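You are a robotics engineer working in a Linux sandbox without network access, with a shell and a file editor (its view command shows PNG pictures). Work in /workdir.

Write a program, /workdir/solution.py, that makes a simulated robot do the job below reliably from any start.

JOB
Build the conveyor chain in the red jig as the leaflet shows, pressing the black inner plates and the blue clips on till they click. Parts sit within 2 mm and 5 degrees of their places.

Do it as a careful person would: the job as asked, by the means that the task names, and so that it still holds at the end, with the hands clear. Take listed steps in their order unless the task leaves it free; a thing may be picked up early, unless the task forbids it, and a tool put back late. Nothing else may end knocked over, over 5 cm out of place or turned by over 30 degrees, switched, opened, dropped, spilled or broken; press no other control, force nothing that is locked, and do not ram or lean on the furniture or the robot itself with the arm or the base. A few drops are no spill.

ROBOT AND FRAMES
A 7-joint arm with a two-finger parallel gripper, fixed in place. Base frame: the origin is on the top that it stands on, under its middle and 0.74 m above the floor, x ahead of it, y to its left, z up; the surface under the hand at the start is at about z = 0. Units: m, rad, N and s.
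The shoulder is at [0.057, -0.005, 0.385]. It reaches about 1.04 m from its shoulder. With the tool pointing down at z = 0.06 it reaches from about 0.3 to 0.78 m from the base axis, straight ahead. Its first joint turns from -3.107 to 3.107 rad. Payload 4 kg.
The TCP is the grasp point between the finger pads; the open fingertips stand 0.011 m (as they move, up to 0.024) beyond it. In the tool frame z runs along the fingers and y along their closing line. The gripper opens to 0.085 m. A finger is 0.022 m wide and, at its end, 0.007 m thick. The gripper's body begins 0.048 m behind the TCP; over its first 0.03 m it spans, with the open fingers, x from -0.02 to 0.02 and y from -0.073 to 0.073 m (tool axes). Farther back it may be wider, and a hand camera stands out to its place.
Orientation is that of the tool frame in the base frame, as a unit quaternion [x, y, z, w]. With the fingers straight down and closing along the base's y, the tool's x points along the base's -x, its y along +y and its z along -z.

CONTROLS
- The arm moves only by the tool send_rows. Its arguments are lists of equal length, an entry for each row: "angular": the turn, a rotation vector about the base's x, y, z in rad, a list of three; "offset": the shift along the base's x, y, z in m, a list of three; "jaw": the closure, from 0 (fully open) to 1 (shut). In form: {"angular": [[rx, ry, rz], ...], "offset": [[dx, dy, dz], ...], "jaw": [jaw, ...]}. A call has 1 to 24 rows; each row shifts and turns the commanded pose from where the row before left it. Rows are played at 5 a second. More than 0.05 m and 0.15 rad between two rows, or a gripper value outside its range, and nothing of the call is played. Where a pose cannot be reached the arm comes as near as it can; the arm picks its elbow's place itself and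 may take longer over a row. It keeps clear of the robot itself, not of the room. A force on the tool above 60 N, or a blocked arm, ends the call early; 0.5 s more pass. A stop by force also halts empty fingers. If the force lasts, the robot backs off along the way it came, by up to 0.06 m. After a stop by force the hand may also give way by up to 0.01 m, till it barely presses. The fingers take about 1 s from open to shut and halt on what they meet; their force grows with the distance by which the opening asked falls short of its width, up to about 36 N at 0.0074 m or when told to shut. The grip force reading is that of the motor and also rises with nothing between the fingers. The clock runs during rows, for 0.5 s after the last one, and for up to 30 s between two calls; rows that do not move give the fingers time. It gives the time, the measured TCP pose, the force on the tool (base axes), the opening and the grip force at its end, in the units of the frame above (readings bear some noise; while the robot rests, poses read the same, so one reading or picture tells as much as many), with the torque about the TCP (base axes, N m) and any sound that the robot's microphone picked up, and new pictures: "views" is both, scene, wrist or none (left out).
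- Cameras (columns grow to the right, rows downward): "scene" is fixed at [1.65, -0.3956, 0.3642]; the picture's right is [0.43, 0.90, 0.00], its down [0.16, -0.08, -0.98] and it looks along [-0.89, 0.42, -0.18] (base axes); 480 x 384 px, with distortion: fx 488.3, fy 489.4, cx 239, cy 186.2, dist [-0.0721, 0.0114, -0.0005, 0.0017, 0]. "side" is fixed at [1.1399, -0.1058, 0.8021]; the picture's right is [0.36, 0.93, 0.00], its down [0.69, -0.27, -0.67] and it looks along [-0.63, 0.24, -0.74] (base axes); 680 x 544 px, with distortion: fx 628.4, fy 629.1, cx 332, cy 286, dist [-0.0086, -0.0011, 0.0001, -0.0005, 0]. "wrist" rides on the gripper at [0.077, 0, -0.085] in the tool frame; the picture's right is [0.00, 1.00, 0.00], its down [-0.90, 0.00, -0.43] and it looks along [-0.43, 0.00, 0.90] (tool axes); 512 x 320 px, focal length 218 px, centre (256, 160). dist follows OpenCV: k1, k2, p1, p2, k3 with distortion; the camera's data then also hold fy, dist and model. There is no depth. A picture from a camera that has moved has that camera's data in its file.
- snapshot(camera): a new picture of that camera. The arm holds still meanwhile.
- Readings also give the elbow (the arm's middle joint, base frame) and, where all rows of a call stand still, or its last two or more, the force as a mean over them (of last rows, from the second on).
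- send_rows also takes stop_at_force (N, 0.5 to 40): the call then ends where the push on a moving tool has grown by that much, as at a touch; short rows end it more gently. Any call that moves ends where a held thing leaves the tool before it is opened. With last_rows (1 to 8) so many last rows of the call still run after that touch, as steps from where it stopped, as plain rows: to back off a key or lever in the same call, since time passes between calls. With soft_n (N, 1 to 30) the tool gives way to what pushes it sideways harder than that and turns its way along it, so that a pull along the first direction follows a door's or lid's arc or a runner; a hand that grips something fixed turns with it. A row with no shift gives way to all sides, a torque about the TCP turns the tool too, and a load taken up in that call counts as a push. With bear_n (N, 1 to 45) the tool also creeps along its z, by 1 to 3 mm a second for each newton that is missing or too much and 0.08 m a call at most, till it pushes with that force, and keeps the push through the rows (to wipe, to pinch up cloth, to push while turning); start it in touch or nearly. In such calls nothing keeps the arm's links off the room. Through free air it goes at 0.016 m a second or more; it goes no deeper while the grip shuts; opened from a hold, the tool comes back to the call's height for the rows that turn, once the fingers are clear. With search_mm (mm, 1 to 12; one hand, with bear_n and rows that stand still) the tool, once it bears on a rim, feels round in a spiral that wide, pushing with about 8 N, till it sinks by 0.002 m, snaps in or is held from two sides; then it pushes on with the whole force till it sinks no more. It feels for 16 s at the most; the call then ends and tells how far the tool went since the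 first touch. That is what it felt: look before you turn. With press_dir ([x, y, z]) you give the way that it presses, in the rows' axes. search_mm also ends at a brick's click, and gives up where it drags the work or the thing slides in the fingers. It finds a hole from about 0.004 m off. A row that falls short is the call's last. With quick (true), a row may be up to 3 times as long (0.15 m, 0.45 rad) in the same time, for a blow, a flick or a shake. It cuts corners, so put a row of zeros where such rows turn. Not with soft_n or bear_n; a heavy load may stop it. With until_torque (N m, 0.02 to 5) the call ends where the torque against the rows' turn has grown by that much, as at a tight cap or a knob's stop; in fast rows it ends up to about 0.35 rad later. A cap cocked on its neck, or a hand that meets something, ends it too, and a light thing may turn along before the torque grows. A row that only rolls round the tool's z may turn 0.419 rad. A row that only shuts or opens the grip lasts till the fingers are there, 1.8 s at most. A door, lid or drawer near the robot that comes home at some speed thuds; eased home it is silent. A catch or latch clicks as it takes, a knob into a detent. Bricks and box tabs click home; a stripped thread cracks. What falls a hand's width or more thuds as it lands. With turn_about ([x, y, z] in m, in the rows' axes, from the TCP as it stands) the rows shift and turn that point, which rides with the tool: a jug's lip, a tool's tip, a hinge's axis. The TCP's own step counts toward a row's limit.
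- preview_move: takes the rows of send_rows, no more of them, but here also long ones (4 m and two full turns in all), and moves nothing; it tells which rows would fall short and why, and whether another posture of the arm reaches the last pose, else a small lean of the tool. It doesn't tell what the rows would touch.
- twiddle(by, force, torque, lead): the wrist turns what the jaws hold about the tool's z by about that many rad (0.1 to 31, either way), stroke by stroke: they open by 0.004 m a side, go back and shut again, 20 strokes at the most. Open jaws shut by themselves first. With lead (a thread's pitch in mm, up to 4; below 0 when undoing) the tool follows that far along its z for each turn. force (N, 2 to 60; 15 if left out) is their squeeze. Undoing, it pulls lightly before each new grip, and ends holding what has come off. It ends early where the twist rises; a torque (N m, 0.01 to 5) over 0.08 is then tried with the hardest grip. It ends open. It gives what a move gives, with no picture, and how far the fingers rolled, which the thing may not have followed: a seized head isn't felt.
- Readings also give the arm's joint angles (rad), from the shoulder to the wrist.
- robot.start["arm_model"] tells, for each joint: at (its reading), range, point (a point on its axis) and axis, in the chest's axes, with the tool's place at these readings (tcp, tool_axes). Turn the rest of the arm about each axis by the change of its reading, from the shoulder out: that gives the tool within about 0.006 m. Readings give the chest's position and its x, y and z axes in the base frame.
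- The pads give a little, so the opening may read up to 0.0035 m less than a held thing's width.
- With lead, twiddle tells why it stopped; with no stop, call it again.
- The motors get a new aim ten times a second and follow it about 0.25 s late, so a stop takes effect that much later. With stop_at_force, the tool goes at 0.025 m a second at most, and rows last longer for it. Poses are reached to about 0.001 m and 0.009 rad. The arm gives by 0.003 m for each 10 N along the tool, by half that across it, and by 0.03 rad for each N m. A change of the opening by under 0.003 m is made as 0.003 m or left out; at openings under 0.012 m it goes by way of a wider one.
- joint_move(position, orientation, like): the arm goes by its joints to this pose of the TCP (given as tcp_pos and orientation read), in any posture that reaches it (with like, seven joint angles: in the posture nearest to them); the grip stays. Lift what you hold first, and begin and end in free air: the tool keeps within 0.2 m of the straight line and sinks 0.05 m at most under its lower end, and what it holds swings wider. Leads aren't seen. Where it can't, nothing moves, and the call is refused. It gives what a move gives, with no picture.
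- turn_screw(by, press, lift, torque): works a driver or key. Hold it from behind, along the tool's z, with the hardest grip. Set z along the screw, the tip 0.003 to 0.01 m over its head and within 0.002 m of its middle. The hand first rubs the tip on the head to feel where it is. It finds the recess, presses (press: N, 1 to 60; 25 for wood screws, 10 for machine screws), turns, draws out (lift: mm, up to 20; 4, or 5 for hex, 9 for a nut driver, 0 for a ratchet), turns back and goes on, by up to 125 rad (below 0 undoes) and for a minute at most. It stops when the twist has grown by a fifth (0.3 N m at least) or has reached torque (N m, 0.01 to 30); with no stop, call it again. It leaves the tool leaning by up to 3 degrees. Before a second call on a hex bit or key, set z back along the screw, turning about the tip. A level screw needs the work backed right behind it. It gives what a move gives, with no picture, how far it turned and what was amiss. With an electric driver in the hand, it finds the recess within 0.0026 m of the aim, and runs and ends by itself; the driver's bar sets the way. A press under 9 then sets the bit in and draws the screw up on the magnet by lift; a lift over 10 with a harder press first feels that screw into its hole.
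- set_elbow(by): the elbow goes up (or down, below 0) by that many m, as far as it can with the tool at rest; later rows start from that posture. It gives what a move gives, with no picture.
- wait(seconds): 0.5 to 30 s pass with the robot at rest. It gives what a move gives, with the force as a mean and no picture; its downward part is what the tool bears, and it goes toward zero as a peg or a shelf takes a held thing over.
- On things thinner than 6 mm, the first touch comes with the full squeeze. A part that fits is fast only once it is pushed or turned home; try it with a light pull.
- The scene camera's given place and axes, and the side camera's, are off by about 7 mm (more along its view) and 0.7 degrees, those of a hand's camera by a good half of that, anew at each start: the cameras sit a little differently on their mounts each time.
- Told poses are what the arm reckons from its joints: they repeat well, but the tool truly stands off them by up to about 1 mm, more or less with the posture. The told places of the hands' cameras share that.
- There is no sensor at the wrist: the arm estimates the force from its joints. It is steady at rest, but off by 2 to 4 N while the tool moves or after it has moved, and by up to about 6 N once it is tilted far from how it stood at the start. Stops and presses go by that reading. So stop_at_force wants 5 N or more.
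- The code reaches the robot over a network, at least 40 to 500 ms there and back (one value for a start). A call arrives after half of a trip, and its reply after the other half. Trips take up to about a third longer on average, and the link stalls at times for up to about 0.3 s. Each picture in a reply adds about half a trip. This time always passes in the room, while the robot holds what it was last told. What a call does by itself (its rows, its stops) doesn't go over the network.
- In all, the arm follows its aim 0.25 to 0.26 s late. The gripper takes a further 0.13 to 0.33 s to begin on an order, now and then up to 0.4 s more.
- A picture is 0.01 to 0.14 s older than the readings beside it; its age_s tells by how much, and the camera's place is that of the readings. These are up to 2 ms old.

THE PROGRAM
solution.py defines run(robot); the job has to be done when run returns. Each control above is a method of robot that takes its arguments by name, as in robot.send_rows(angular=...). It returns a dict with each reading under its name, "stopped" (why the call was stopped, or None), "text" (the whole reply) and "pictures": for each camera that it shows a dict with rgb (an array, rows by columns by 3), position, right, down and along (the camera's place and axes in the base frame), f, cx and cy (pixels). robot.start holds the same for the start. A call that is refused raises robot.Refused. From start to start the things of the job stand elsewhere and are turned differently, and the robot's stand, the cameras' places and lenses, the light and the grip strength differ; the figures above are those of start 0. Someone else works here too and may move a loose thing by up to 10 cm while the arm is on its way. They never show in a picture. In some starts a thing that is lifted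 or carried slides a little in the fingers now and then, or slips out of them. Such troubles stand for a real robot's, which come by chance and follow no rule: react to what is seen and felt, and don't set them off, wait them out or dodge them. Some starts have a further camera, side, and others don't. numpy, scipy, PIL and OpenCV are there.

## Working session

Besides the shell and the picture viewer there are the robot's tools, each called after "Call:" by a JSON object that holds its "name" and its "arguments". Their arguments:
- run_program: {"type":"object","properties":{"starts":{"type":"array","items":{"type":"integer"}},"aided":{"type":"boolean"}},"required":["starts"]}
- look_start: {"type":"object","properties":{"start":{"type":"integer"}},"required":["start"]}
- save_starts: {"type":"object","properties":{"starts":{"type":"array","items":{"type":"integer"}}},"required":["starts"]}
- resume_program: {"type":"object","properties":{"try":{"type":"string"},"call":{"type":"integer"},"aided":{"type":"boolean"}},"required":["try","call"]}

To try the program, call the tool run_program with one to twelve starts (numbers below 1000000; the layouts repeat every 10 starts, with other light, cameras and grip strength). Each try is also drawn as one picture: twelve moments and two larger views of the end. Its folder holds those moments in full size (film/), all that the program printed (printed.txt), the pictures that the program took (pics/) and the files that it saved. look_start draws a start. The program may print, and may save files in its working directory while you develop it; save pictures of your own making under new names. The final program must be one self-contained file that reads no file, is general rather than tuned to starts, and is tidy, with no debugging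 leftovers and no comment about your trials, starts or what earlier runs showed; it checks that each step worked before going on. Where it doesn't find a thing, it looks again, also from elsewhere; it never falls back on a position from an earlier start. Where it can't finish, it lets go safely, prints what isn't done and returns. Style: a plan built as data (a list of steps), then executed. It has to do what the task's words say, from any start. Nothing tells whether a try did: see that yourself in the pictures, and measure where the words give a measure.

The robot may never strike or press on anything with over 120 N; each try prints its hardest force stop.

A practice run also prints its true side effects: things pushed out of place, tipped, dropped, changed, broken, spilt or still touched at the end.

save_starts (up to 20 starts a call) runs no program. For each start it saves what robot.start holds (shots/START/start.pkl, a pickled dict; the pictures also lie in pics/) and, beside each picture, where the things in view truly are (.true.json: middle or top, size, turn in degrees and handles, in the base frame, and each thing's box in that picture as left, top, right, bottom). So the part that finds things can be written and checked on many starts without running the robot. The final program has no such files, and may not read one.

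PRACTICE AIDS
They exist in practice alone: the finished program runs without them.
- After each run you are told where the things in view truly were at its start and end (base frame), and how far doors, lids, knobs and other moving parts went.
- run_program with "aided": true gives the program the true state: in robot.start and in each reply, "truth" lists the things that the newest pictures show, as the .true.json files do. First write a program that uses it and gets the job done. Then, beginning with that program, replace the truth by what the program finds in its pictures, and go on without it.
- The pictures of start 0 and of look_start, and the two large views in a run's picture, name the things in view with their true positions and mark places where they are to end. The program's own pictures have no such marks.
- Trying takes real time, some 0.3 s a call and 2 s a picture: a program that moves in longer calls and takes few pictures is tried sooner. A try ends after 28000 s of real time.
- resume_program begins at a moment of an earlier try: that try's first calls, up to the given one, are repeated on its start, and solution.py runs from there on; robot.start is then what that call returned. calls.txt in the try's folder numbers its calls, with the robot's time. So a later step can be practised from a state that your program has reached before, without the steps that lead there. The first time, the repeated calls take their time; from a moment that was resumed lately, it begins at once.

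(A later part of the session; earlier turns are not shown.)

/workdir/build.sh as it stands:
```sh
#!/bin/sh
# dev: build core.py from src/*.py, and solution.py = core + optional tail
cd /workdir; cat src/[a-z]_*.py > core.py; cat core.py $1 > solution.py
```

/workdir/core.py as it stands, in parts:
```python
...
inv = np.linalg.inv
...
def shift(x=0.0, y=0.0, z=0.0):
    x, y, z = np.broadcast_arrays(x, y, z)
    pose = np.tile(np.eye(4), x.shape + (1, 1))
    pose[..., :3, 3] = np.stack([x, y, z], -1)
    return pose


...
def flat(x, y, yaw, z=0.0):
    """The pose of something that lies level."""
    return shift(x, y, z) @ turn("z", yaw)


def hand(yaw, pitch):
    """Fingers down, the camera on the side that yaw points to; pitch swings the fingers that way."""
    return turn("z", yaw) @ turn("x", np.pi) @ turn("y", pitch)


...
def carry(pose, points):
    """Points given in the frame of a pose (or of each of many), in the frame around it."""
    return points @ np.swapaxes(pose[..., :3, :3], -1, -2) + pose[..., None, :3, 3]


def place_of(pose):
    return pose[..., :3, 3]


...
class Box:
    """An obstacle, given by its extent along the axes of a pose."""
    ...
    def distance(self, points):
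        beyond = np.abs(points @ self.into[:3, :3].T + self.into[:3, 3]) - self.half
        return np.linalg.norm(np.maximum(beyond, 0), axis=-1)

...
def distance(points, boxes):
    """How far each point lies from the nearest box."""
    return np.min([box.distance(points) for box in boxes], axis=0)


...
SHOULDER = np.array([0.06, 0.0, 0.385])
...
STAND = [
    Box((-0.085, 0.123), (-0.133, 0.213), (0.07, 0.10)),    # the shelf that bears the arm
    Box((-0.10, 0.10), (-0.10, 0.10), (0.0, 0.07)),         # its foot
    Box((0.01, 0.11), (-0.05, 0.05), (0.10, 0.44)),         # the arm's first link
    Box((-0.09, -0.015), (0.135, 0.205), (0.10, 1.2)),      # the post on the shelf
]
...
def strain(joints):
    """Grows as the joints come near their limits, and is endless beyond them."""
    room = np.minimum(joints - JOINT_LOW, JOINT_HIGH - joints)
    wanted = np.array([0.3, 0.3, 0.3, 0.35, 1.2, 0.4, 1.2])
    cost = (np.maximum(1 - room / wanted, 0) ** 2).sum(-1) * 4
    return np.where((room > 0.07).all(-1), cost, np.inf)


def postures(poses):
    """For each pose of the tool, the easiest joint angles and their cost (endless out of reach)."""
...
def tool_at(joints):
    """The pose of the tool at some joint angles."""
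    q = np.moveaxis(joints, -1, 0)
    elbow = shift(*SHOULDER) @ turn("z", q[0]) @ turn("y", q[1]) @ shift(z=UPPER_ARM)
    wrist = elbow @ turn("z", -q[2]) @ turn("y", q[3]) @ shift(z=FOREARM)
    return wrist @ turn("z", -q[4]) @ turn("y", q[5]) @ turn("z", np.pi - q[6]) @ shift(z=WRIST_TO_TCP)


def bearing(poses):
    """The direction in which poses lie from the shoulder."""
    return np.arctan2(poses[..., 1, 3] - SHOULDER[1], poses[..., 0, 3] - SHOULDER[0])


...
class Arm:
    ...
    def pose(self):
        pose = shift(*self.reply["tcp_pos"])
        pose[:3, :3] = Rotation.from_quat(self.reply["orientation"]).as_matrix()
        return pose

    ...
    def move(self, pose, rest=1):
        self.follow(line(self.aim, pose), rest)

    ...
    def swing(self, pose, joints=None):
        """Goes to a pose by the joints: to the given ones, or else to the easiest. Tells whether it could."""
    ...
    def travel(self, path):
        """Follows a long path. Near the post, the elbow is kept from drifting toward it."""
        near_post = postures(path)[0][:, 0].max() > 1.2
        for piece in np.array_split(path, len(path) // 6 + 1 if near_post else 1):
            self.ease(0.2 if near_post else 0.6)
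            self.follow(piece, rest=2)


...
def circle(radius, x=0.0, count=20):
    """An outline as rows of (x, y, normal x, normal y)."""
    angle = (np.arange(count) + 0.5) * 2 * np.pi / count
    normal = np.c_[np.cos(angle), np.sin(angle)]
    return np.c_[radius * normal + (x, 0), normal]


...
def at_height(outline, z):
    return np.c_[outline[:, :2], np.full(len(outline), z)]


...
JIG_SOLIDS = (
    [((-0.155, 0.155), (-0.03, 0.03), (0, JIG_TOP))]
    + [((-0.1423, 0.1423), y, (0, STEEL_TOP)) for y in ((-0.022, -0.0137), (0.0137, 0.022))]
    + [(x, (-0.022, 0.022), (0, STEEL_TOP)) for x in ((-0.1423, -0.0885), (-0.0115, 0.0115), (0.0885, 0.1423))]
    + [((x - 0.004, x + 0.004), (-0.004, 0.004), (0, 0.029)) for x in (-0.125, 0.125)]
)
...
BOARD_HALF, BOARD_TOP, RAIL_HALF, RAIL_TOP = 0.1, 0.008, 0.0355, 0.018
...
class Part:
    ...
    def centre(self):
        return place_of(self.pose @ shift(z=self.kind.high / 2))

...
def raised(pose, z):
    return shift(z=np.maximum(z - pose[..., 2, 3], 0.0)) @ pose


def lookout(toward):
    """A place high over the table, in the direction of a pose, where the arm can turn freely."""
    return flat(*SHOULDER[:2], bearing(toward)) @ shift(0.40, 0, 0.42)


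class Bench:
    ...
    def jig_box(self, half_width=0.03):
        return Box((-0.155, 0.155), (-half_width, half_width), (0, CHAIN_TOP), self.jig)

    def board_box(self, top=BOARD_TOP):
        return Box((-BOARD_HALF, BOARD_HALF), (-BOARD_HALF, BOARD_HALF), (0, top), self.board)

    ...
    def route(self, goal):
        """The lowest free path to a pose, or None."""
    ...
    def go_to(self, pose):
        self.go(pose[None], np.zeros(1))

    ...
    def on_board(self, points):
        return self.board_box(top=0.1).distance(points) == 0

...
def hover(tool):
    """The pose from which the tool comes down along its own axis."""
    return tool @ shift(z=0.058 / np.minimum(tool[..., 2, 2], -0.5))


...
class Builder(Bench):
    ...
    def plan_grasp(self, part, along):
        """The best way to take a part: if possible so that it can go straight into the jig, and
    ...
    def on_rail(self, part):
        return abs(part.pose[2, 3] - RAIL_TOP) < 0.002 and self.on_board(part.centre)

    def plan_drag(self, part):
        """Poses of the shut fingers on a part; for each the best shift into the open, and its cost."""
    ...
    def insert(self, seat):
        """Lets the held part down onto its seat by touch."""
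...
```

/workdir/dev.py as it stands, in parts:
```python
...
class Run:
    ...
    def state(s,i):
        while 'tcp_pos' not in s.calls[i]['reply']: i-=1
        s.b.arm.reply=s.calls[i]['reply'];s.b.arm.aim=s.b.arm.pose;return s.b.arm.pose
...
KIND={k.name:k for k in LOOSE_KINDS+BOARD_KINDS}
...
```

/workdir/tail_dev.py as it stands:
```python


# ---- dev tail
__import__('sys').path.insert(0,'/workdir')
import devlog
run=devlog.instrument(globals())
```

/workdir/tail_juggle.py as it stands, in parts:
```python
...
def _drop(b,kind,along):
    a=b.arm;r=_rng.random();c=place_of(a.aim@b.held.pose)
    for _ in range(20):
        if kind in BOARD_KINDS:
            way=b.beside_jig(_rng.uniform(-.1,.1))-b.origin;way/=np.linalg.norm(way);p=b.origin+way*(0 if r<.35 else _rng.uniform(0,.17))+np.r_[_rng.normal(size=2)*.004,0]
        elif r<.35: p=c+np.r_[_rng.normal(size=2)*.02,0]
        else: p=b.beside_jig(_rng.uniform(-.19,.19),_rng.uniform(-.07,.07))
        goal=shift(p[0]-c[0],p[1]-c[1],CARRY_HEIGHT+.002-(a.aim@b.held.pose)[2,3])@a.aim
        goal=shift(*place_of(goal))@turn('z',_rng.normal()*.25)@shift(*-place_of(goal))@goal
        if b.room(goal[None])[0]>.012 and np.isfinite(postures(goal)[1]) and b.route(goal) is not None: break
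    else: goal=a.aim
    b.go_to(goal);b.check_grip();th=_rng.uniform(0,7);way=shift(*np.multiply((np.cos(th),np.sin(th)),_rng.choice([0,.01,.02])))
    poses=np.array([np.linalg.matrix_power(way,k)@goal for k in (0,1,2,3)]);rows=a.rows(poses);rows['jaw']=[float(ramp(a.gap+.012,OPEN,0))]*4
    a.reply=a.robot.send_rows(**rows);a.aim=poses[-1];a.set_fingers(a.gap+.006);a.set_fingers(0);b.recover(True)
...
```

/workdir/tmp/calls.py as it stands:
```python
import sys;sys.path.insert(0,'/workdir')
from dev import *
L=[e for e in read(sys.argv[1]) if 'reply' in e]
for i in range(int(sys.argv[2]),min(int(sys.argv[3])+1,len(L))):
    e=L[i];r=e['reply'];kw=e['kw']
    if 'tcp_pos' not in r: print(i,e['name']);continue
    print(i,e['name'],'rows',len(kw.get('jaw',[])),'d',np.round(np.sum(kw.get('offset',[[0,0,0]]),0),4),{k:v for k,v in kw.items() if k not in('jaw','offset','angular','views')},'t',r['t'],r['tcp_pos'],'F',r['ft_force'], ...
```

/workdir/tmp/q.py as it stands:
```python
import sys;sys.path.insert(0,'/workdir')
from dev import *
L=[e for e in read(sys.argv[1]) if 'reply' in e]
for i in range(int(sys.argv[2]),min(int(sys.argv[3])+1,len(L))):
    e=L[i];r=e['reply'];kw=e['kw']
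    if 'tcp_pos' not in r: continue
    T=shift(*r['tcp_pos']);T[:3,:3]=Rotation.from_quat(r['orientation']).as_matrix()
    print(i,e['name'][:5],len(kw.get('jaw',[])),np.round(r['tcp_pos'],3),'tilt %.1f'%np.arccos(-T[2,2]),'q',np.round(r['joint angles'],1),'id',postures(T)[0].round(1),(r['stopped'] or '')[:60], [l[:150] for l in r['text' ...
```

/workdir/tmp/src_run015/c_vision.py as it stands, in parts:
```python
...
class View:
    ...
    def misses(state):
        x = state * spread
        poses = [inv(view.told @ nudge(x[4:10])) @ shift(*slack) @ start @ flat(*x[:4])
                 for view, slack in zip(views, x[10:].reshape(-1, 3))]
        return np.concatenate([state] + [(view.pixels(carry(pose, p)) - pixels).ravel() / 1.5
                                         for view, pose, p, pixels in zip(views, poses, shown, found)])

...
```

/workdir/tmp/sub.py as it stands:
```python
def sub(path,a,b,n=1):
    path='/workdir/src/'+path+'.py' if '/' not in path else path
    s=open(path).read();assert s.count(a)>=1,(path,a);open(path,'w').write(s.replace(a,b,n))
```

```bash
cd /workdir && export OMP_NUM_THREADS=1 && python3 tmp/q.py runs/028_start71 82 95; echo; python3 tmp/q.py runs/028_start78 378 400; cat devlog.py
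```

```text
82 send_ 1 [ 0.694 -0.036  0.124] tilt 0.5 q [0.2 1.2 0.1 0.7 0.4 1.4 1. ] id [0.2 1.2 0.  0.7 0.4 1.4 1. ]  []
83 send_ 24 [ 0.608 -0.108  0.116] tilt 0.6 q [-0.5  1.1  0.   1.1 -0.5  1.3 -0.8] id [-0.5  1.1  0.   1.1 -0.5  1.3 -0.8]  []
84 send_ 10 [ 0.635 -0.137  0.115] tilt 0.6 q [-0.6  1.  -0.   1.6 -1.   0.7 -0.9] id [-0.5  1.   0.   1.6 -1.   0.8 -0.9]  []
85 send_ 1 [ 0.635 -0.137  0.114] tilt 0.6 q [-0.6  1.  -0.   1.6 -1.   0.7 -0.9] id [-0.5  1.   0.   1.6 -1.   0.8 -0.9]  []
86 send_ 24 [ 0.577 -0.074  0.078] tilt 0.9 q [ 0.2  1.2  0.4  2.4  0.1 -1.2 -0.4] id [-0.1  1.1 -0.   2.3 -0.  -1.2  0. ]  []
87 send_ 3 [ 0.577 -0.075  0.078] tilt 0.9 q [ 0.2  1.2  0.4  2.4  0.1 -1.2 -0.4] id [-0.1  1.1  0.   2.3 -0.  -1.2  0. ]  []
88 send_ 1 [ 0.577 -0.075  0.078] tilt 0.9 q [ 0.2  1.2  0.4  2.4  0.1 -1.2 -0.4] id [-0.1  1.1  0.   2.3 -0.  -1.2  0. ]  []
89 send_ 24 [ 0.668 -0.185  0.091] tilt 1.0 q [-0.7  1.6 -0.3  0.3 -0.5  1.7 -1. ] id [-0.7  1.6 -0.2  0.3 -0.6  1.7 -1. ]  []
90 send_ 1 [ 0.667 -0.184  0.091] tilt 1.0 q [-0.7  1.6 -0.3  0.3 -0.5  1.7 -1. ] id [-0.7  1.6 -0.2  0.3 -0.6  1.7 -1. ]  []
91 send_ 1 [ 0.668 -0.184  0.091] tilt 1.0 q [-0.7  1.6 -0.3  0.3 -0.5  1.7 -1. ] id [-0.7  1.6 -0.2  0.3 -0.6  1.7 -1. ]  []
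92 send_ 3 [ 0.667 -0.184  0.091] tilt 1.0 q [-0.7  1.6 -0.3  0.3 -0.5  1.7 -1. ] id [-0.7  1.6 -0.2  0.3 -0.6  1.7 -1. ]  []
93 send_ 3 [ 0.667 -0.184  0.091] tilt 1.0 q [-0.7  1.6 -0.3  0.3 -0.5  1.7 -1. ] id [-0.7  1.6 -0.2  0.3 -0.6  1.7 -1. ]  []
94 send_ 3 [ 0.667 -0.184  0.091] tilt 1.0 q [-0.7  1.6 -0.3  0.3 -0.5  1.7 -1. ] id [-0.7  1.6 -0.2  0.3 -0.6  1.7 -1. ]  []
95 send_ 3 [ 0.667 -0.184  0.091] tilt 1.0 q [-0.7  1.6 -0.3  0.3 -0.5  1.7 -1. ] id [-0.7  1.6 -0.2  0.3 -0.6  1.7 -1. ]  []

378 joint 0 [0.074 0.362 0.118] tilt 0.3 q [ 1.4  0.8 -0.3  1.8  0.4  0.9 -0. ] id [ 1.4  0.8 -0.3  1.8  0.4  0.9 -0. ]  []
379 send_ 7 [0.054 0.377 0.123] tilt 0.6 q [ 1.5  1.  -0.2  1.4  0.2  1.4 -0.2] id [ 1.5  1.  -0.2  1.4  0.2  1.4 -0.2]  []
380 send_ 1 [0.054 0.377 0.123] tilt 0.6 q [ 1.5  1.  -0.2  1.4  0.2  1.4 -0.2] id [ 1.5  1.  -0.2  1.4  0.2  1.4 -0.2]  []
381 send_ 8 [0.031 0.354 0.128] tilt 0.6 q [ 1.6  0.9 -0.3  1.6  0.4  1.2  0. ] id [ 1.5  1.  -0.5  1.6  0.5  1.3 -0.1]  []
382 send_ 7 [0.012 0.336 0.132] tilt 0.5 q [ 1.7  0.8 -0.4  1.8  0.6  1.1  0.1] id [ 1.5  0.9 -0.8  1.9  0.9  1.3 -0.1]  []
383 send_ 1 [0.012 0.336 0.132] tilt 0.5 q [ 1.7  0.8 -0.4  1.8  0.6  1.1  0.1] id [ 1.5  0.9 -0.8  1.9  0.9  1.3 -0.1]  []
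384 joint 0 [0.012 0.336 0.132] tilt 0.5 q [ 1.6  0.9 -0.5  1.8  0.7  1.1 -0. ] id [ 1.5  0.9 -0.8  1.9  0.9  1.3 -0.1]  []
385 joint 0 [0.013 0.336 0.131] tilt 0.5 q [ 1.5  1.  -0.8  1.8  0.9  1.2 -0.1] id [ 1.5  0.9 -0.8  1.9  0.9  1.3 -0.1]  []
386 send_ 8 [0.011 0.333 0.124] tilt 0.3 q [ 1.3  0.9 -0.7  1.9  0.7  0.9 -0.4] id [ 1.4  0.8 -0.6  2.   0.6  0.9 -0.3]  []
387 send_ 8 [0.01  0.328 0.114] tilt 0.0 q [ 1.4  0.7 -0.5  2.2  0.8  0.4 -1.1] id [ 1.5  0.7 -0.3  2.2  0.6  0.4 -0.9]  []
388 send_ 7 [0.009 0.325 0.105] tilt 0.2 q [ 1.6  0.7 -0.4  2.4  1.5  0.5 -2.6] id [ 1.4  0.7 -0.6  2.4 -1.6 -0.6  0.6]  []
389 send_ 7 [0.007 0.32  0.097] tilt 0.4 q [ 1.8  0.8 -0.4  2.2  1.3  0.7 -3. ] id [ 1.6  0.9 -0.8  2.2 -1.8 -1.  -0. ]  []
390 send_ 7 [0.007 0.319 0.093] tilt 0.5 q [ 1.9  0.9 -0.3  2.1  1.   0.9 -3.1] id [ 1.7  1.  -0.7  2.1 -2.  -1.2 -0.1]  ["out of reach, approached as far as the arm can: row 3 (row 3: the arm would meet the robot's body; short by 0.001 m and 0.052 rad)"]
391 send_ 7 [0.007 0.319 0.093] tilt 0.5 q [ 1.9  0.9 -0.3  2.1  1.   0.9 -3.1] id [ 1.7  1.  -0.7  2.1 -2.  -1.2 -0.1]  ["out of reach, approached as far as the arm can: row 2 (row 2: the arm would meet the robot's body; short by 0.001 m and 0.07 rad)"]
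392 send_ 7 [0.007 0.318 0.093] tilt 0.5 q [ 1.9  0.9 -0.3  2.1  1.   0.9 -3.1] id [ 1.7  1.  -0.7  2.1 -2.  -1.2 -0.1]  ["out of reach, approached as far as the arm can: row 2 (row 2: the arm would meet the robot's body; short by 0.001 m and 0.052 rad)"]
393 send_ 7 [0.007 0.318 0.092] tilt 0.6 q [ 1.9  0.9 -0.3  2.   0.9  0.9 -3.1] id [ 1.7  1.  -0.7  2.  -2.  -1.2 -0.1]  ["out of reach, approached as far as the arm can: row 2 (row 2: the arm would meet the robot's body; short by 0.001 m and 0.052 rad)"]
394 send_ 6 [0.007 0.319 0.092] tilt 0.6 q [ 1.9  0.9 -0.3  2.   0.9  0.9 -3.1] id [ 1.7  1.  -0.7  2.  -2.  -1.2 -0.1]  ["out of reach, approached as far as the arm can: row 2 (row 2: the arm would meet the robot's body; short by 0.002 m and 0.105 rad)"]
395 send_ 6 [0.007 0.319 0.092] tilt 0.6 q [ 1.9  0.9 -0.3  2.   0.9  0.9 -3.1] id [ 1.7  1.  -0.7  2.  -2.  -1.2 -0.1]  ["out of reach, approached as far as the arm can: row 2 (row 2: the arm would meet the robot's body; short by 0.002 m and 0.105 rad)"]
396 send_ 6 [0.007 0.319 0.092] tilt 0.6 q [ 1.9  0.9 -0.3  2.   0.9  0.9 -3.1] id [ 1.7  1.  -0.7  2.  -2.  -1.2 -0.1]  ["out of reach, approached as far as the arm can: row 2 (row 2: the arm would meet the robot's body; short by 0.002 m and 0.105 rad)"]
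397 send_ 8 [0.001 0.362 0.094] tilt 0.5 q [ 1.9  0.8 -0.3  2.2  1.4  0.7 -2.9] id [ 1.6  1.  -0.8  2.2 -1.6 -1.1  0.2]  []
398 send_ 8 [-0.005  0.414  0.094] tilt 0.3 q [ 1.7  0.8 -0.2  2.2  1.9  0.4 -2.5] id [ 1.5  0.8 -0.6  2.2 -1.3 -0.6  0.8]  []
399 send_ 8 [-0.006  0.43   0.096] tilt 0.2 q [ 1.8  0.7  0.2  2.1  2.1 -0.2 -1.9] id [ 1.5  0.7 -0.3  2.1  1.   0.2 -0.7]  []
400 send_ 8 [-0.002  0.412  0.096] tilt 0.1 q [ 1.9  0.8  0.3  2.   2.5 -0.4 -1.5] id [ 1.5  0.8 -0.3  2.   0.4  0.4  0.6]  []
"dev only: wraps the robot and logs every call"
import pickle,time,numpy as np,cv2
class Logged:
    def __init__(s,robot):
        s._r=robot;s.start=robot.start;s.Refused=robot.Refused;s.arm=None;s.t0=time.time();s.log=[];s._add('start',{},robot.start)
    def _add(s,name,kw,r):
        d={k:v for k,v in r.items() if k!='pictures'}
        if r.get('pictures') and 'wrist' in r['pictures']:
            p=dict(r['pictures']['wrist']);p['png']=cv2.imencode('.png',p.pop('rgb'))[1];d['wrist']=p
        s.log.append(dict(name=name,kw=kw,reply=d,aim=None if s.arm is None else s.arm.aim.copy(),clock=time.time()-s.t0))
    def __getattr__(s,name):
        f=getattr(s._r,name)
        def g(*a,**kw):
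            r=f(*a,**kw);s._add(name,kw,r);return r
        return g
    def note(s,**kw): s.log.append(dict(name='note',**kw))
    def save(s):
        pickle.dump(s.log,open('log.pkl','wb'));print('real time %.0f s, calls %d'%(time.time()-s.t0,len(s.log)))
def read(path):
    log=pickle.load(open(path+'/log.pkl','rb'))
    for e in log:
        p=e.get('reply',{}).get('wrist')
        if p: p['rgb']=cv2.imdecode(p['png'],1)
    return log
def instrument(G,drops=0,slides=0):
    "wraps run(): logs calls and notes to log.pkl, and a text trace to trace.txt"
    import traceback
    plain=G['run'];B=G['Builder'];init=B.__init__
    def fmt(v):
        if isinstance(v,np.ndarray) and v.ndim==1 and len(v) in(3,6): return str((v*1000).round(1).tolist())
        if isinstance(v,np.ndarray) and v.ndim==2: return '.'
        if isinstance(v,(float,np.floating)): return '%.2f'%v
        if isinstance(v,tuple): return '('+','.join(fmt(x) for x in v)+')'
        return str(v)
    def run(robot):
        robot=Logged(robot);T=open('trace.txt','w')
        def say(s,txt): T.write('%3d %5.0f %s\n'%(sum('reply' in e for e in robot.log)-1,s.arm.reply['t'],txt));T.flush()
        def ini(s,r): init(s,r);robot.arm=s.arm;robot.b=s
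        def note(s,tag,**kw):
            v=kw.pop('view',None);kw.pop('views',None);so=kw.pop('solids',None)
            if 'prior' in kw: kw['d']=G['offset'](np.linalg.inv(kw['prior'])@kw['pose'])
            robot.note(tag=tag,jig=s.jig,mount=s.mount,solids=so and [(w.half,w.into) for w in so],**kw)
            if tag=='fallen':
                robot.log[-1]['placed']=[p.centre for p in s.placed];robot.log[-1]['known']=[(p.kind.name,p.pose) for p in s.parts];kw.pop('likely')
                if kw['pose'] is not None: kw['at']=(np.linalg.inv(s.jig)@kw['pose'])[:3,3];kw['tilt']=np.degrees(np.arccos(min(1,kw['pose'][2,2])))
                if kw['pose'] is not None:
                    tr=[e['reply']['truth'] for e in robot.log if e.get('reply',{}).get('truth') and 'wrist' in e['reply']][-4:];c=G['Part'](next(k for k in G['LOOSE_KINDS']+G['BOARD_KINDS'] if k.name==kw['kind']),kw['pose']).centre
                    tr=[t for T_ in tr for t in T_ if kw['kind'] in t['name'].replace('nylon ','') and np.linalg.norm(t['centre']-c)<.02]
                    if tr: kw['true']='%.1fmm,%d'%(np.linalg.norm(tr[-1]['centre']-c)*1e3,tr[-1]['tilt'])
                kw['place']=(np.linalg.inv(s.jig)@np.r_[kw['place'],1])[:3]
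            say(s,'   '+tag+' '+' '.join(k+'='+fmt(x) for k,x in kw.items() if k not in('prior','pose')))
        B.__init__=ini;B.note=note
        def wrap(name,after=None):
            f=getattr(B,name)
            def g(s,*a,**kw):
                try: r=f(s,*a,**kw)
                except G['Failure'] as e: say(s,' !! %s: %s'%(name,e));raise
                if after: say(s,' '+after(s,r))
                return r
            setattr(B,name,g)
        q=lambda s:'q=%s ideal=%s'%(np.round(s.arm.reply['joint angles'],1).tolist(),G['postures'](s.arm.aim)[0].round(1).tolist())
        def st(s,r):
            robot.note(tag='survey',jig=s.jig,mount=s.mount,board=s.board,walls=[(w.half,w.into) for w in s.walls],parts=[(p.kind.name,p.pose) for p in s.parts])
            return 'survey '+' '.join(k.name[:4]+str(sum(p.kind is k for p in s.parts)) for k in G['LOOSE_KINDS']+G['BOARD_KINDS'])
        wrap('survey',st);G['PLAN'][0]=G['PLAN'][0]._replace(action=B.survey)
        wrap('approach',lambda s,g:'grasp at %s cost %.1f grip %d pitch %.1f direct %d %s'%(g.part.pose[:3,3].round(3).tolist(),g.cost,g.part.kind.grips.index(g.grip),np.arcsin(g.hold[2,0]),g.direct,q(s)))
        wrap('put_aside',lambda s,r:'put aside');wrap('recover');wrap('drag',lambda s,r:'DRAG '+s.arm.reply['text'][:0])
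        co=G['carry_out']
        def carry_out(b,step,**kw):
            robot.step=step;say(b,step.text);return co(b,step,**kw)
        G['carry_out']=carry_out
        if drops:
            A=G['Arm'];fo=A.follow;rng=np.random.default_rng(int(time.time()*1000)%2**31)
            def follow(a,poses,*ar,**kw):
                b=robot.b
                if b.held is not None and not b.slipped() and len(poses)>2 and rng.random()<drops.get(b.held.kind.name.split()[0],0)*min(1,len(poses)/10) and getattr(b,'ndrop',{}).get(robot.step.text,0)<2:
                    n=rng.integers(2,min(len(poses),20)+1)
                    if (poses[n-1]@b.held.pose)[2,3]>.04:
                        rows=a.rows(poses[:n]);j=float(G['ramp'](a.gap+.012,G['OPEN'],0))
                        for k in (-1,-2): rows['jaw'][k]=j
                        a.reply=robot.send_rows(**rows);a.aim=poses[n-1];a.set_fingers(a.gap+.006);a.set_fingers(0)
                        b.ndrop=getattr(b,'ndrop',{});b.ndrop[robot.step.text]=b.ndrop.get(robot.step.text,0)+1
                        raise G['Failure']('DROP injected')
                return fo(a,poses,*ar,**kw)
            A.follow=follow
        if slides:
            ta=B.take_aim;rs=np.random.default_rng(int(time.time()*1000)%2**31)
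            def take_aim(s,along):
                if rs.random()<slides and not getattr(s.held,'slid',0):
                    d,a,w=rs.uniform(0,.008),rs.normal()*.002,rs.normal()*.06;T=s.arm.pose
                    s.held.pose=np.linalg.inv(T)@G['shift'](z=d)@T@G['shift'](a)@G['turn']('y',w)@s.held.pose;s.held.slid=1;say(s,' !! SLIDE injected %.1f %.1f %.2f'%(d*1e3,a*1e3,w))
                return ta(s,along)
            B.take_aim=take_aim
        import builtins
        def pr(*a): say(robot.b,' ## '+' '.join(map(str,a)));'Not done' in str(a) and builtins.print(' '.join(map(str,a))[:80])
        G['print']=pr
        try: plain(robot)
        except Exception: traceback.print_exc(file=T);traceback.print_exc(limit=-2)
        finally: T.close();robot.save()
    return run
```

```bash
cd /workdir && export OMP_NUM_THREADS=1 && cat tmp/v.py tmp/sf.py tmp/td.py; python3 tmp/calls.py runs/028_start71 68 76
```

```text
import sys;sys.path.insert(0,'/workdir')
from dev import *
ims=[]
for a in sys.argv[1:]:
    d,c=a.split(':');R=Run('runs/'+d);c=int(c);v=R.view(c);n=[n for n in R.notes if n['call']==c and n['tag']=='inhand'][0];k=KIND[n['kind']]
    s=4;im=bgr(v,s);dots(v,im,n['pose'],k.edges,(0,255,0),s,1)
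    T=[t for t in v.truth if NAME.get(t['name']) is k and np.linalg.norm(t['centre']-Part(k,n['pose']).centre)<.03]
    if T: dots(v,im,true_pose(T[0]),k.edges,(0,0,255),s,1)
    p=(v.pixels(carry(inv(v.pose),Part(k,n['pose']).centre[None]))[0]*s).astype(int);x,y=max(p[0]-250,0),max(p[1]-200,0)
    ims.append(label(im[y:y+400,x:x+500].copy(),a))
    print(a,[(m['tag'],(m['miss']*1000).round(1)) for m in R.notes if c<m['call']<c+7 and m['tag'] in('touch','touch2','search')],'age',R.calls[c]['reply']['wrist'].get('age_s'))
while len(ims)%2: ims.append(ims[0]*0)
cv2.imwrite('tmp/a.png',np.vstack([np.hstack(ims[i:i+2]) for i in range(0,len(ims),2)]))
"usage: sf.py RUN:call ... : the last 4 views of a 'fallen' note with the fitted pose (magenta) and the true centre (red)"
import sys;sys.path.insert(0,'/workdir')
from dev import *
ims=[];RR={}
for a in sys.argv[1:]:
    d,c=a.split(':');R=RR[d]=RR.get(d) or Run('runs/'+d);n=[n for n in R.notes if n['call']==int(c) and n['tag']=='fallen'][0];K=KIND[n['kind']];P=Part(K,n['pose'] if n['pose'] is not None else shift(*n['place']));tt=[]
    V=[R.view(i) for i in [p for p in R.pics if p<=int(c)][-4:]]
    for v in V:
        im=bgr(v,3);dots(v,im,P.pose,K.edges,(255,0,255),3,1)
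        T=sorted([t for t in v.truth if NAME.get(t['name']) is K],key=lambda t:np.linalg.norm(t['centre']-P.centre))[:1]
        for t in T: dots(v,im,np.eye(4),np.array([t['centre']]),(0,0,255),3,3);tt.append((t['centre'],t.get('tilt')))
        c0=np.int32(3*v.pixels(carry(inv(v.pose),P.centre[None]))[0]);x,y=np.clip(c0-170,0,(1536-340,960-340));ims.append(label(im[y:y+340,x:x+340].copy(),'%s:%d'%(d[4:],v.call)))
    ims+=[ims[0]*0]*(-len(ims)%4);print(a,'fit',P.centre,'true',tt[:1],tt[-1:])
mont(ims,'tmp/a.png',4,1)
import sys;sys.path.insert(0,'/workdir')
from dev import *
for d,c in (('027_start60',352),('027_start63',441),('027_start63',407),('027_start67',312),('027_start66',89),('027_start63',774)):
    R=Run('runs/'+d);b=R.b;n=[n for n in R.notes if n['tag']=='fallen' and n['call']==c][0];R.state(c);b.parts=[Part(KIND[k],p) for k,p in n['known']]
    b.fixtures=[Box(*x,b.jig) for x in JIG_SOLIDS]+[Part(KIND[k],p).rail for k,p in [m for m in R.notes if m['tag']=='survey'][0]['parts'] if p[2,3]>.01]
    P=Part(KIND[n['kind']],n['pose']);t0=time.time();tools,ways,cost=b.plan_drag(P);i=cost.argmin()
    print(d,c,(carry(inv(b.jig),P.centre[None])[0]*1e3).round(),'way',(inv(b.jig)[:3,:3]@ways[i]*1e3).round(),'axis',(inv(b.jig)@P.pose)[:2,0].round(2),'cost %.1f z %.2f'%(cost[i],tools[i,2,2]),'%.1fs'%(time.time()-t0))
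68 send_rows rows 1 d [0. 0. 0.] {} t 161.8 [0.7008, -0.0818, 0.1146] F [0.4, 1.8, -0.2] gap 0.0847 0.0 q    
69 send_rows rows 15 d [ 0.002 -0.095 -0.014] {} t 169.9 [0.7029, -0.1764, 0.1016] F [0.5, 0.9, 0.4] gap 0.0847 0.2 q    
70 send_rows rows 3 d [0. 0. 0.] {} t 172.4 [0.7029, -0.1763, 0.1013] F [0.6, 0.9, 0.5] gap 0.0 30.7 q    
71 send_rows rows 23 d [ 0.    -0.    -0.072] {'stop_at_force': 8.0} t 178.0 [0.7039, -0.1751, 0.0333] F [-0.5, 2.0, 1.1] gap 0.0 28.1 q  stopped in row 23: the force on the tool changed by as much as was asked; the commanded pose now lies on the row's line, as far along as the tool got  
72 send_rows rows 24 d [-0.012  0.046  0.   ] {'bear_n': 8.0, 'press_dir': [0, 0, -1]} t 183.5 [0.6943, -0.1355, 0.0333] F [0.6, -3.5, 7.9] gap 0.0 28.1 q    
73 send_rows rows 24 d [-0.012  0.046  0.   ] {'bear_n': 8.0, 'press_dir': [0, 0, -1]} t 188.9 [0.683, -0.0896, 0.0336] F [1.3, -4.1, 8.0] gap 0.0 28.1 q    
74 send_rows rows 8 d [0.    0.    0.063] {} t 191.2 [0.6796, -0.0844, 0.0904] F [0.2, 1.3, -1.2] gap 0.0 30.0 q    
75 send_rows rows 17 d [-0.001 -0.013  0.042] {} t 196.5 [0.6783, -0.0975, 0.1313] F [-0.3, 1.0, 0.1] gap 0.0851 0.0 q    
76 send_rows rows 1 d [0. 0. 0.] {} t 197.3 [0.6784, -0.0975, 0.1313] F [-0.5, 0.9, -0.1] gap 0.0851 0.0 q    
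```

```bash
cd /workdir && export OMP_NUM_THREADS=1 && python3 tmp/sf.py 028_start71:68 028_start71:82 028_start78:584 028_start78:657 028_start78:782
```

```text
028_start71:68 fit [ 0.703 -0.177  0.009] true [([0.703, -0.177, 0.009], 180)] [([0.703, -0.177, 0.009], 180)]
028_start71:82 fit [ 0.68  -0.09   0.009] true [([0.679, -0.09, 0.009], 180)] [([0.679, -0.09, 0.009], 180)]
028_start78:584 fit [0.056 0.366 0.016] true [([0.056, 0.365, 0.014], 169)] [([0.056, 0.365, 0.014], 169)]
028_start78:657 fit [0.049 0.426 0.011] true [([0.049, 0.425, 0.009], 180)] [([0.049, 0.425, 0.009], 180)]
028_start78:782 fit [0.033 0.464 0.011] true [([0.033, 0.464, 0.011], 175)] [([0.033, 0.464, 0.011], 175)]
```

View /workdir/tmp/a.png

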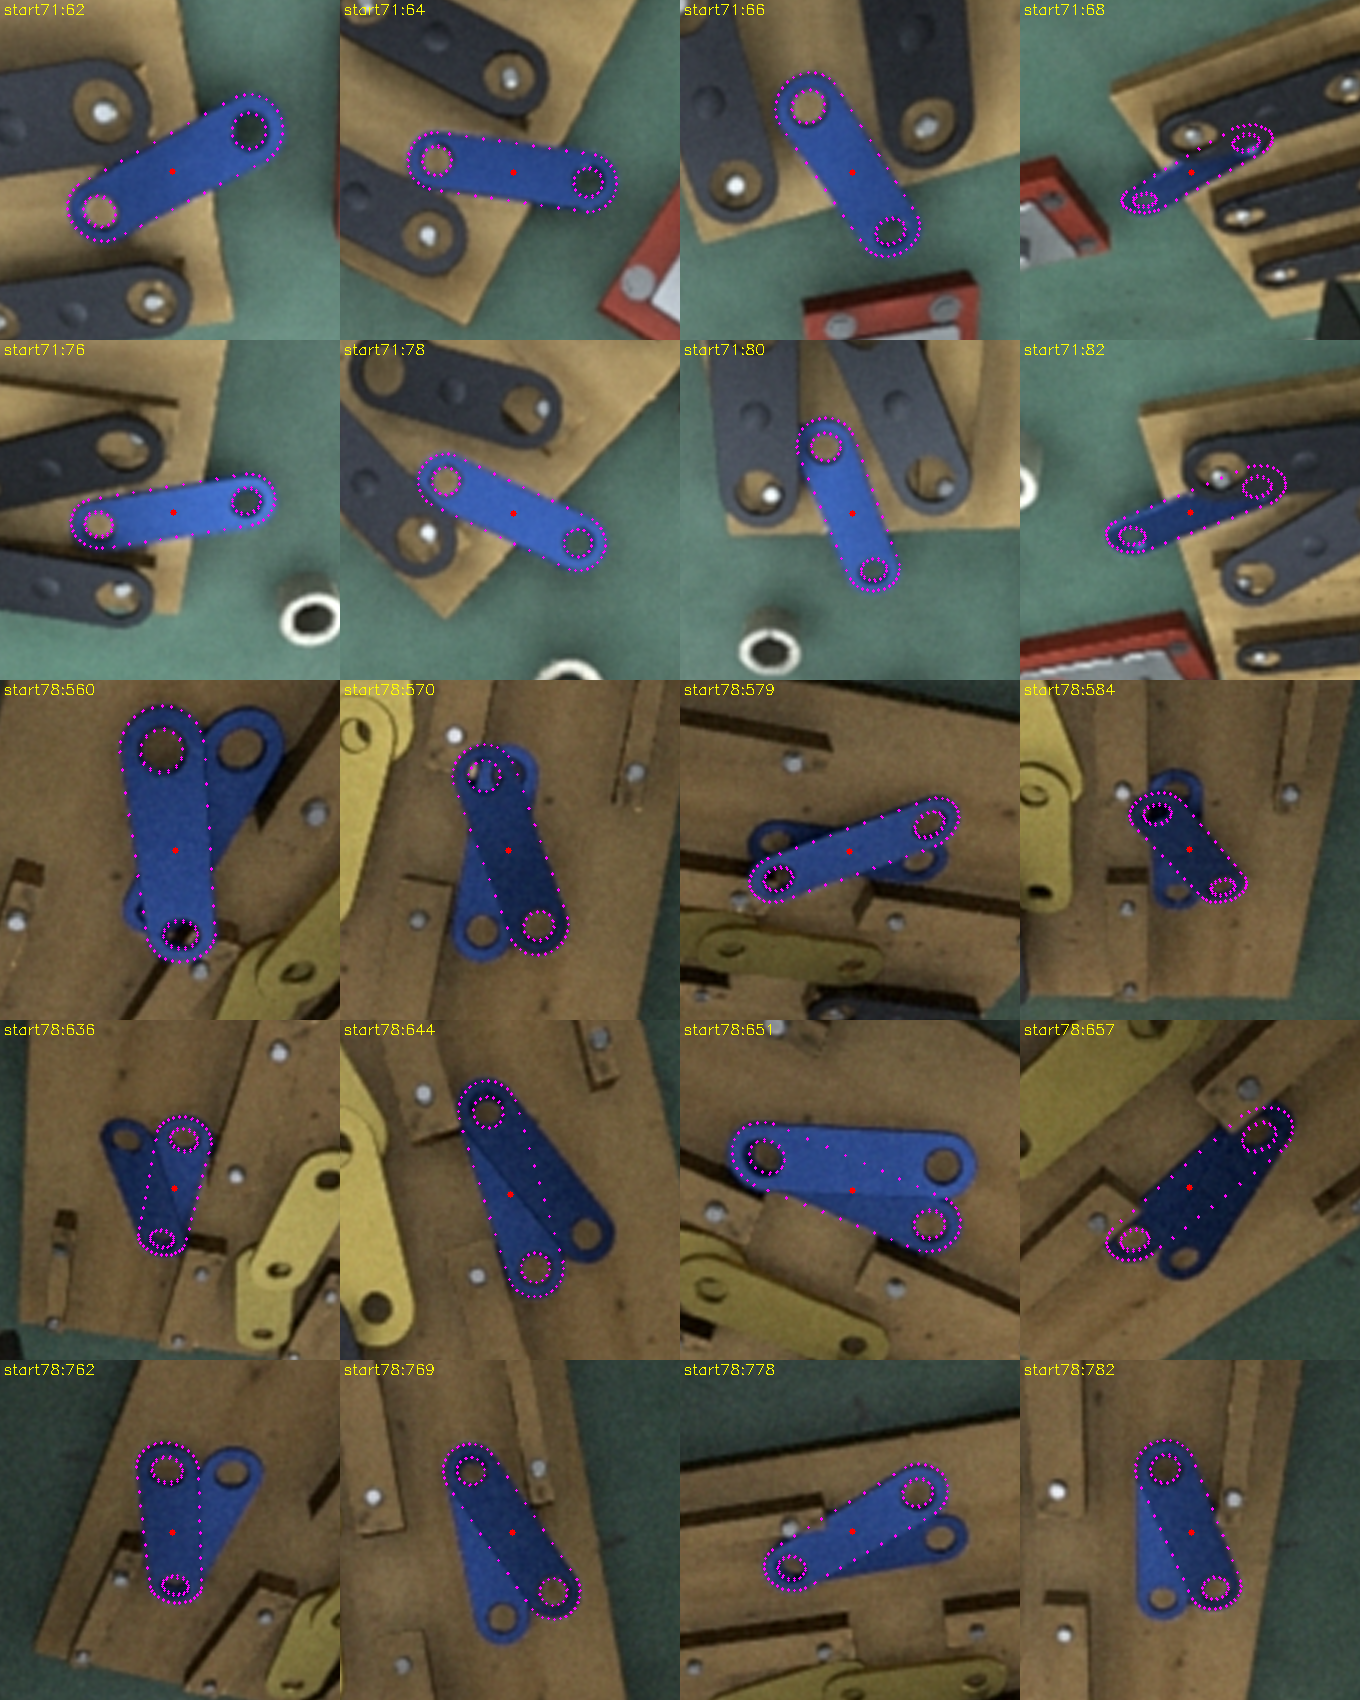

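```bash
cd /workdir && export OMP_NUM_THREADS=1 && cp -r src tmp/src_ctx9a
cat > tmp/p1.py <<'E'
import sys;sys.path.insert(0,'/workdir/tmp')
from sub import sub
sub('e_bench','''        parts = [box for part in self.parts + self.placed if part is not but for box in part.boxes]
        return STAND + self.walls + [self.board_box()] + self.fixtures + parts
''','''        parts = [part for part in self.parts + self.placed if part is not but]
        rails = [part.rail for part in parts if self.on_rail(part)]
        return STAND + self.walls + [self.board_box()] + self.fixtures + rails + [box for part in parts for box in part.boxes]
''')
sub('f_builder','''    def on_rail(self, part):
        return abs(part.pose[2, 3] - RAIL_TOP) < 0.002 and self.on_board(part.centre)

''','')
sub('e_bench','''    def take_stock(self''','''    def on_rail(self, part):
        return abs(part.pose[2, 3] - RAIL_TOP) < 0.002 and self.on_board(part.centre)

    def take_stock(self''')
sub('e_bench','''        """If the wrist has turned inside out or the elbow has sunk, sets them right, high over the jig."""
        arm = self.arm
        if abs(arm.joints[4]) > 1.4 and arm.joints[5] < 0.1 or abs(arm.joints[2]) > 1.4:
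            high = lookout(self.jig) @ hand(0, 0.3)
            for goal in (high, raised(arm.aim, 0.32)):
                with suppress(Failure):
                    if arm.aim[2, 3] < 0.3:
                        self.go_to(goal)
            if arm.aim[2, 3] > 0.15 and not arm.swing(high):
                stages = np.linspace(arm.joints, postures(high)[0], 9)[1:]
                if self.room(tool_at(stages)).min() > 0.05:
                    for joints in stages:
                        arm.swing(tool_at(joints), joints)
''','''        """If the arm is twisted or cornered, sets it right, high over the jig."""
        arm, joints, high = self.arm, self.arm.joints, lookout(self.jig) @ hand(0, 0.3)
        twisted = abs(joints[4]) > 1.4 and joints[5] < 0.1 or abs(joints[2]) > 1.4 or np.isinf(strain(joints))
        if not twisted and self.route(high) is not None:
            return
        for goal in (high, raised(arm.aim, 0.32)):
            with suppress(Failure):
                if arm.aim[2, 3] < 0.3:
                    self.go_to(goal)
        if arm.aim[2, 3] < 0.15 or not arm.swing(high):
            stages = np.linspace(arm.joints, postures(high)[0], 13)
            room = self.room(tool_at(stages))
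            if room.min() > min(0.05, room[0] - 0.002):
                for joints in stages[1:]:
                    arm.swing(tool_at(joints), joints)
''')
sub('f_builder','''        points = carry(ways @ part.pose, part.kind.skin[0][1][:, :3])
        met = (distance(points, beside) == 0).sum(-1)
''','''        points = carry(ways @ part.pose, part.kind.skin[0][1][:, :3])
        fingers = carry(ways, part.centre + at_height(circle(0.011, count=8), part.kind.high / 2 + 0.009))
        met = (distance(np.concatenate([points, fingers], -2), beside) < 0.002).sum(-1)
''')
sub('f_builder','''        cost += 3 * np.cumsum(met > met[:, :1], axis=1) + 20 * self.jig_box().distance(middles)
        cost, ways = cost[:, 6::3].reshape(-1, 1), ways[:, 6::3].reshape(-1, 1, 4, 4)
''','''        cost += 8 * np.cumsum(np.diff(met, prepend=met[:, :1]) > 0, axis=1) + 20 * self.jig_box().distance(middles)
        cost, ways = cost[:, 4::4].reshape(-1, 1), ways[:, 4::4].reshape(-1, 1, 4, 4)
''')
sub('f_builder','''            self.go_to(hover(part.pose @ grasp.hold))
            if part''','''            self.misses.append(part.pose @ grasp.hold)      # counts as such until it has held
            self.go_to(hover(self.misses[-1]))
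            if part''')
sub('f_builder','''                return grasp._replace(part=part)
''','''                return grasp._replace(part=part)
            self.misses.pop()
''')
sub('f_builder','''        self.misses.append(tool)
''','')
E
python3 tmp/p1.py && ./build.sh tail_dev.py && cat > tmp/td2.py <<'E'
import sys;sys.path.insert(0,'/workdir')
from dev import *
for d,c in (('028_start71',68),('028_start78',584),('028_start78',657),('027_start60',352),('027_start63',441),('027_start63',407),('027_start67',312),('027_start66',89),('027_start63',774)):
    R=Run('runs/'+d);b=R.b;n=[n for n in R.notes if n['tag']=='fallen' and n['call']==c][0];R.state(c);b.parts=[Part(KIND[k],p) for k,p in n['known']]
    b.fixtures=[Box(*x,b.jig) for x in JIG_SOLIDS]+[Part(KIND[k],p).rail for k,p in [m for m in R.notes if m['tag']=='survey'][0]['parts'] if p[2,3]>.01]
    P=Part(KIND[n['kind']],n['pose']);t0=time.time();tools,ways,cost=b.plan_drag(P);i=cost.argmin()
    print(d,c,(carry(inv(b.jig),P.centre[None])[0]*1e3).round(),'way',(inv(b.jig)[:3,:3]@ways[i]*1e3).round(),'axis',(inv(b.jig)@P.pose)[:2,0].round(2),'cost %.1f z %.2f'%(cost[i],tools[i,2,2]),'%.1fs'%(time.time()-t0))
for d,c in (('028_start71',92),('028_start78',392)):
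    R=Run('runs/'+d);b=R.b;R.state(c);arm=b.arm;high = lookout(b.jig) @ hand(0, 0.3)
    t0=time.time();print(b.route(high) is None,b.route(raised(arm.aim,.32)) is None,strain(arm.joints),time.time()-t0,b.room(tool_at(np.linspace(arm.joints, postures(high)[0], 13))))
E
python3 tmp/td2.py
```

```text
028_start71 68 [203.   8.   9.] way [-15.  -7.   0.] axis [-0.91 -0.42] cost 31.3 z -1.00 1.0s
028_start78 584 [-294.  131.   16.] way [39. 28.  0.] axis [0.87 0.47] cost 6.2 z -1.00 0.8s
028_start78 657 [-301.  190.   11.] way [-3. 32.  0.] axis [-0.99  0.14] cost 6.4 z -1.00 0.8s
027_start60 352 [105. -55.   1.] way [-39. -27.   0.] axis [ 1.   -0.05] cost 3.0 z -1.00 0.9s
027_start63 441 [-278.  189.    6.] way [-12.  46.   0.] axis [ 0.69 -0.71] cost 12.2 z -1.00 1.0s
027_start63 407 [-292.  178.    9.] way [-17.  62.   0.] axis [-0.64  0.76] cost 12.6 z -1.00 0.9s
027_start67 312 [-337.   41.   11.] way [-93.  25.   0.] axis [ 0.96 -0.29] cost 19.6 z -0.96 0.9s
027_start66 89 [-282.   80.   17.] way [13. -9.  0.] axis [-0.68  0.73] cost 31.8 z -0.96 1.0s
027_start63 774 [-383.   56.   13.] way [-80.   7.   0.] axis [-0.99  0.12] cost 19.9 z -1.00 0.8s
False False 0.416890306122449 0.004507780075073242 [0.013 0.052 0.084 0.116 0.149 0.181 0.214 0.245 0.274 0.301 0.323 0.293 0.254]
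False False inf 0.005042076110839844 [0.024 0.047 0.07  0.094 0.118 0.143 0.169 0.196 0.212 0.227 0.241 0.246 0.249]
```

```bash
cd /workdir && export OMP_NUM_THREADS=1 && cat > tmp/p2.py <<'E'
import sys;sys.path.insert(0,'/workdir/tmp')
from sub import sub
sub('e_bench','''    def route(self, goal):
        """The lowest free path to a pose, or None."""
        start = self.arm.aim
''','''    def route(self, start, goal):
        """The lowest free path from one pose to another, or None."""
''')
sub('e_bench','''        """Goes to the cheapest of some poses that can be reached, and tells which it is."""
        for index in np.argsort(cost)[:min(12, np.isfinite(cost).sum())]:
            path = self.route(poses[index])
            if path is not None:
                self.arm.travel(path)
                return index
''','''        """Goes to the cheapest of some poses that can be reached, at worst by way of the lookout,
        and tells which it is."""
        choice = np.argsort(cost)[:min(12, np.isfinite(cost).sum())]
        for detour, index in product(([], [lookout(self.arm.aim)]), choice):
            stops = [self.arm.aim, *detour, poses[index]]
            paths = [self.route(start, goal) for start, goal in zip(stops, stops[1:])]
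            if all(path is not None for path in paths):
                self.arm.travel(np.concatenate(paths))
                return index
''')
sub('e_bench','''def lookout(toward):
    """A place high over the table, in the direction of a pose, where the arm can turn freely."""
    return flat(*SHOULDER[:2], bearing(toward)) @ shift(0.40, 0, 0.42)
''','''def lookout(toward, yaw=0.0, pitch=0.3):
    """A pose high over the table, in the direction of another, where the arm can turn freely."""
    return flat(*SHOULDER[:2], bearing(toward)) @ shift(0.40, 0, 0.42) @ hand(yaw, pitch)
''')
sub('e_bench','''lookout(self.jig) @ hand(0, 0.3)''','''lookout(self.jig)''')
sub('e_bench','''self.route(high) is not None''','''self.route(arm.aim, high) is not None''')
sub('e_bench','''        high = lookout(arm.aim)
        arm.swing(high @ hand(0, 0.3))
        for yaw, pitch in ((0, 0.3), (0.8, 0.6), (-0.8, 0.6), (0, -0.2), (1.4, 0.5), (-1.4, 0.5)):
            arm.move(high @ hand(yaw, pitch), rest=2)
''','''        arm.swing(lookout(arm.aim))
        for yaw, pitch in ((0, 0.3), (0.8, 0.6), (-0.8, 0.6), (0, -0.2), (1.4, 0.5), (-1.4, 0.5)):
            arm.move(lookout(arm.aim, yaw, pitch), rest=2)
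''')
E
python3 tmp/p2.py && sed -i 's/b.route(goal)/b.route(a.aim,goal)/' tail_juggle.py && ./build.sh tail_dev.py && cat > tmp/td3.py <<'E'
import sys;sys.path.insert(0,'/workdir')
from dev import *
R=Run('runs/028_start71');b=R.b;R.state(92);b.arm.travel=lambda p:print('travel',len(p),place_of(p)[:,2].max())
for part in b.parts:
    g=b.plan_grasp(part,.05)
    try: b.go_to(hover(part.pose@g.hold))
    except Failure as e: print(part.kind.name,e,g.cost)
E
python3 tmp/td3.py; grep -n "route(" src/*.py tail_*.py
```

```text
travel 12 0.0909
travel 11 0.0909
travel 38 0.42
travel 37 0.42
travel 35 0.42
travel 36 0.42
travel 35 0.42
travel 37 0.42
travel 38 0.42
travel 21 0.0909
travel 22 0.0909
travel 19 0.0909
travel 18 0.0909
travel 14 0.0909
travel 12 0.0909
travel 16 0.0909
travel 14 0.0909
travel 15 0.0909
src/e_bench.py:56:    def route(self, start, goal):
src/e_bench.py:76:            paths = [self.route(start, goal) for start, goal in zip(stops, stops[1:])]
src/e_bench.py:119:        if not twisted and self.route(arm.aim, high) is not None:
tail_juggle.py:20:        if b.room(goal[None])[0]>.012 and np.isfinite(postures(goal)[1]) and b.route(a.aim,goal) is not None: break
```

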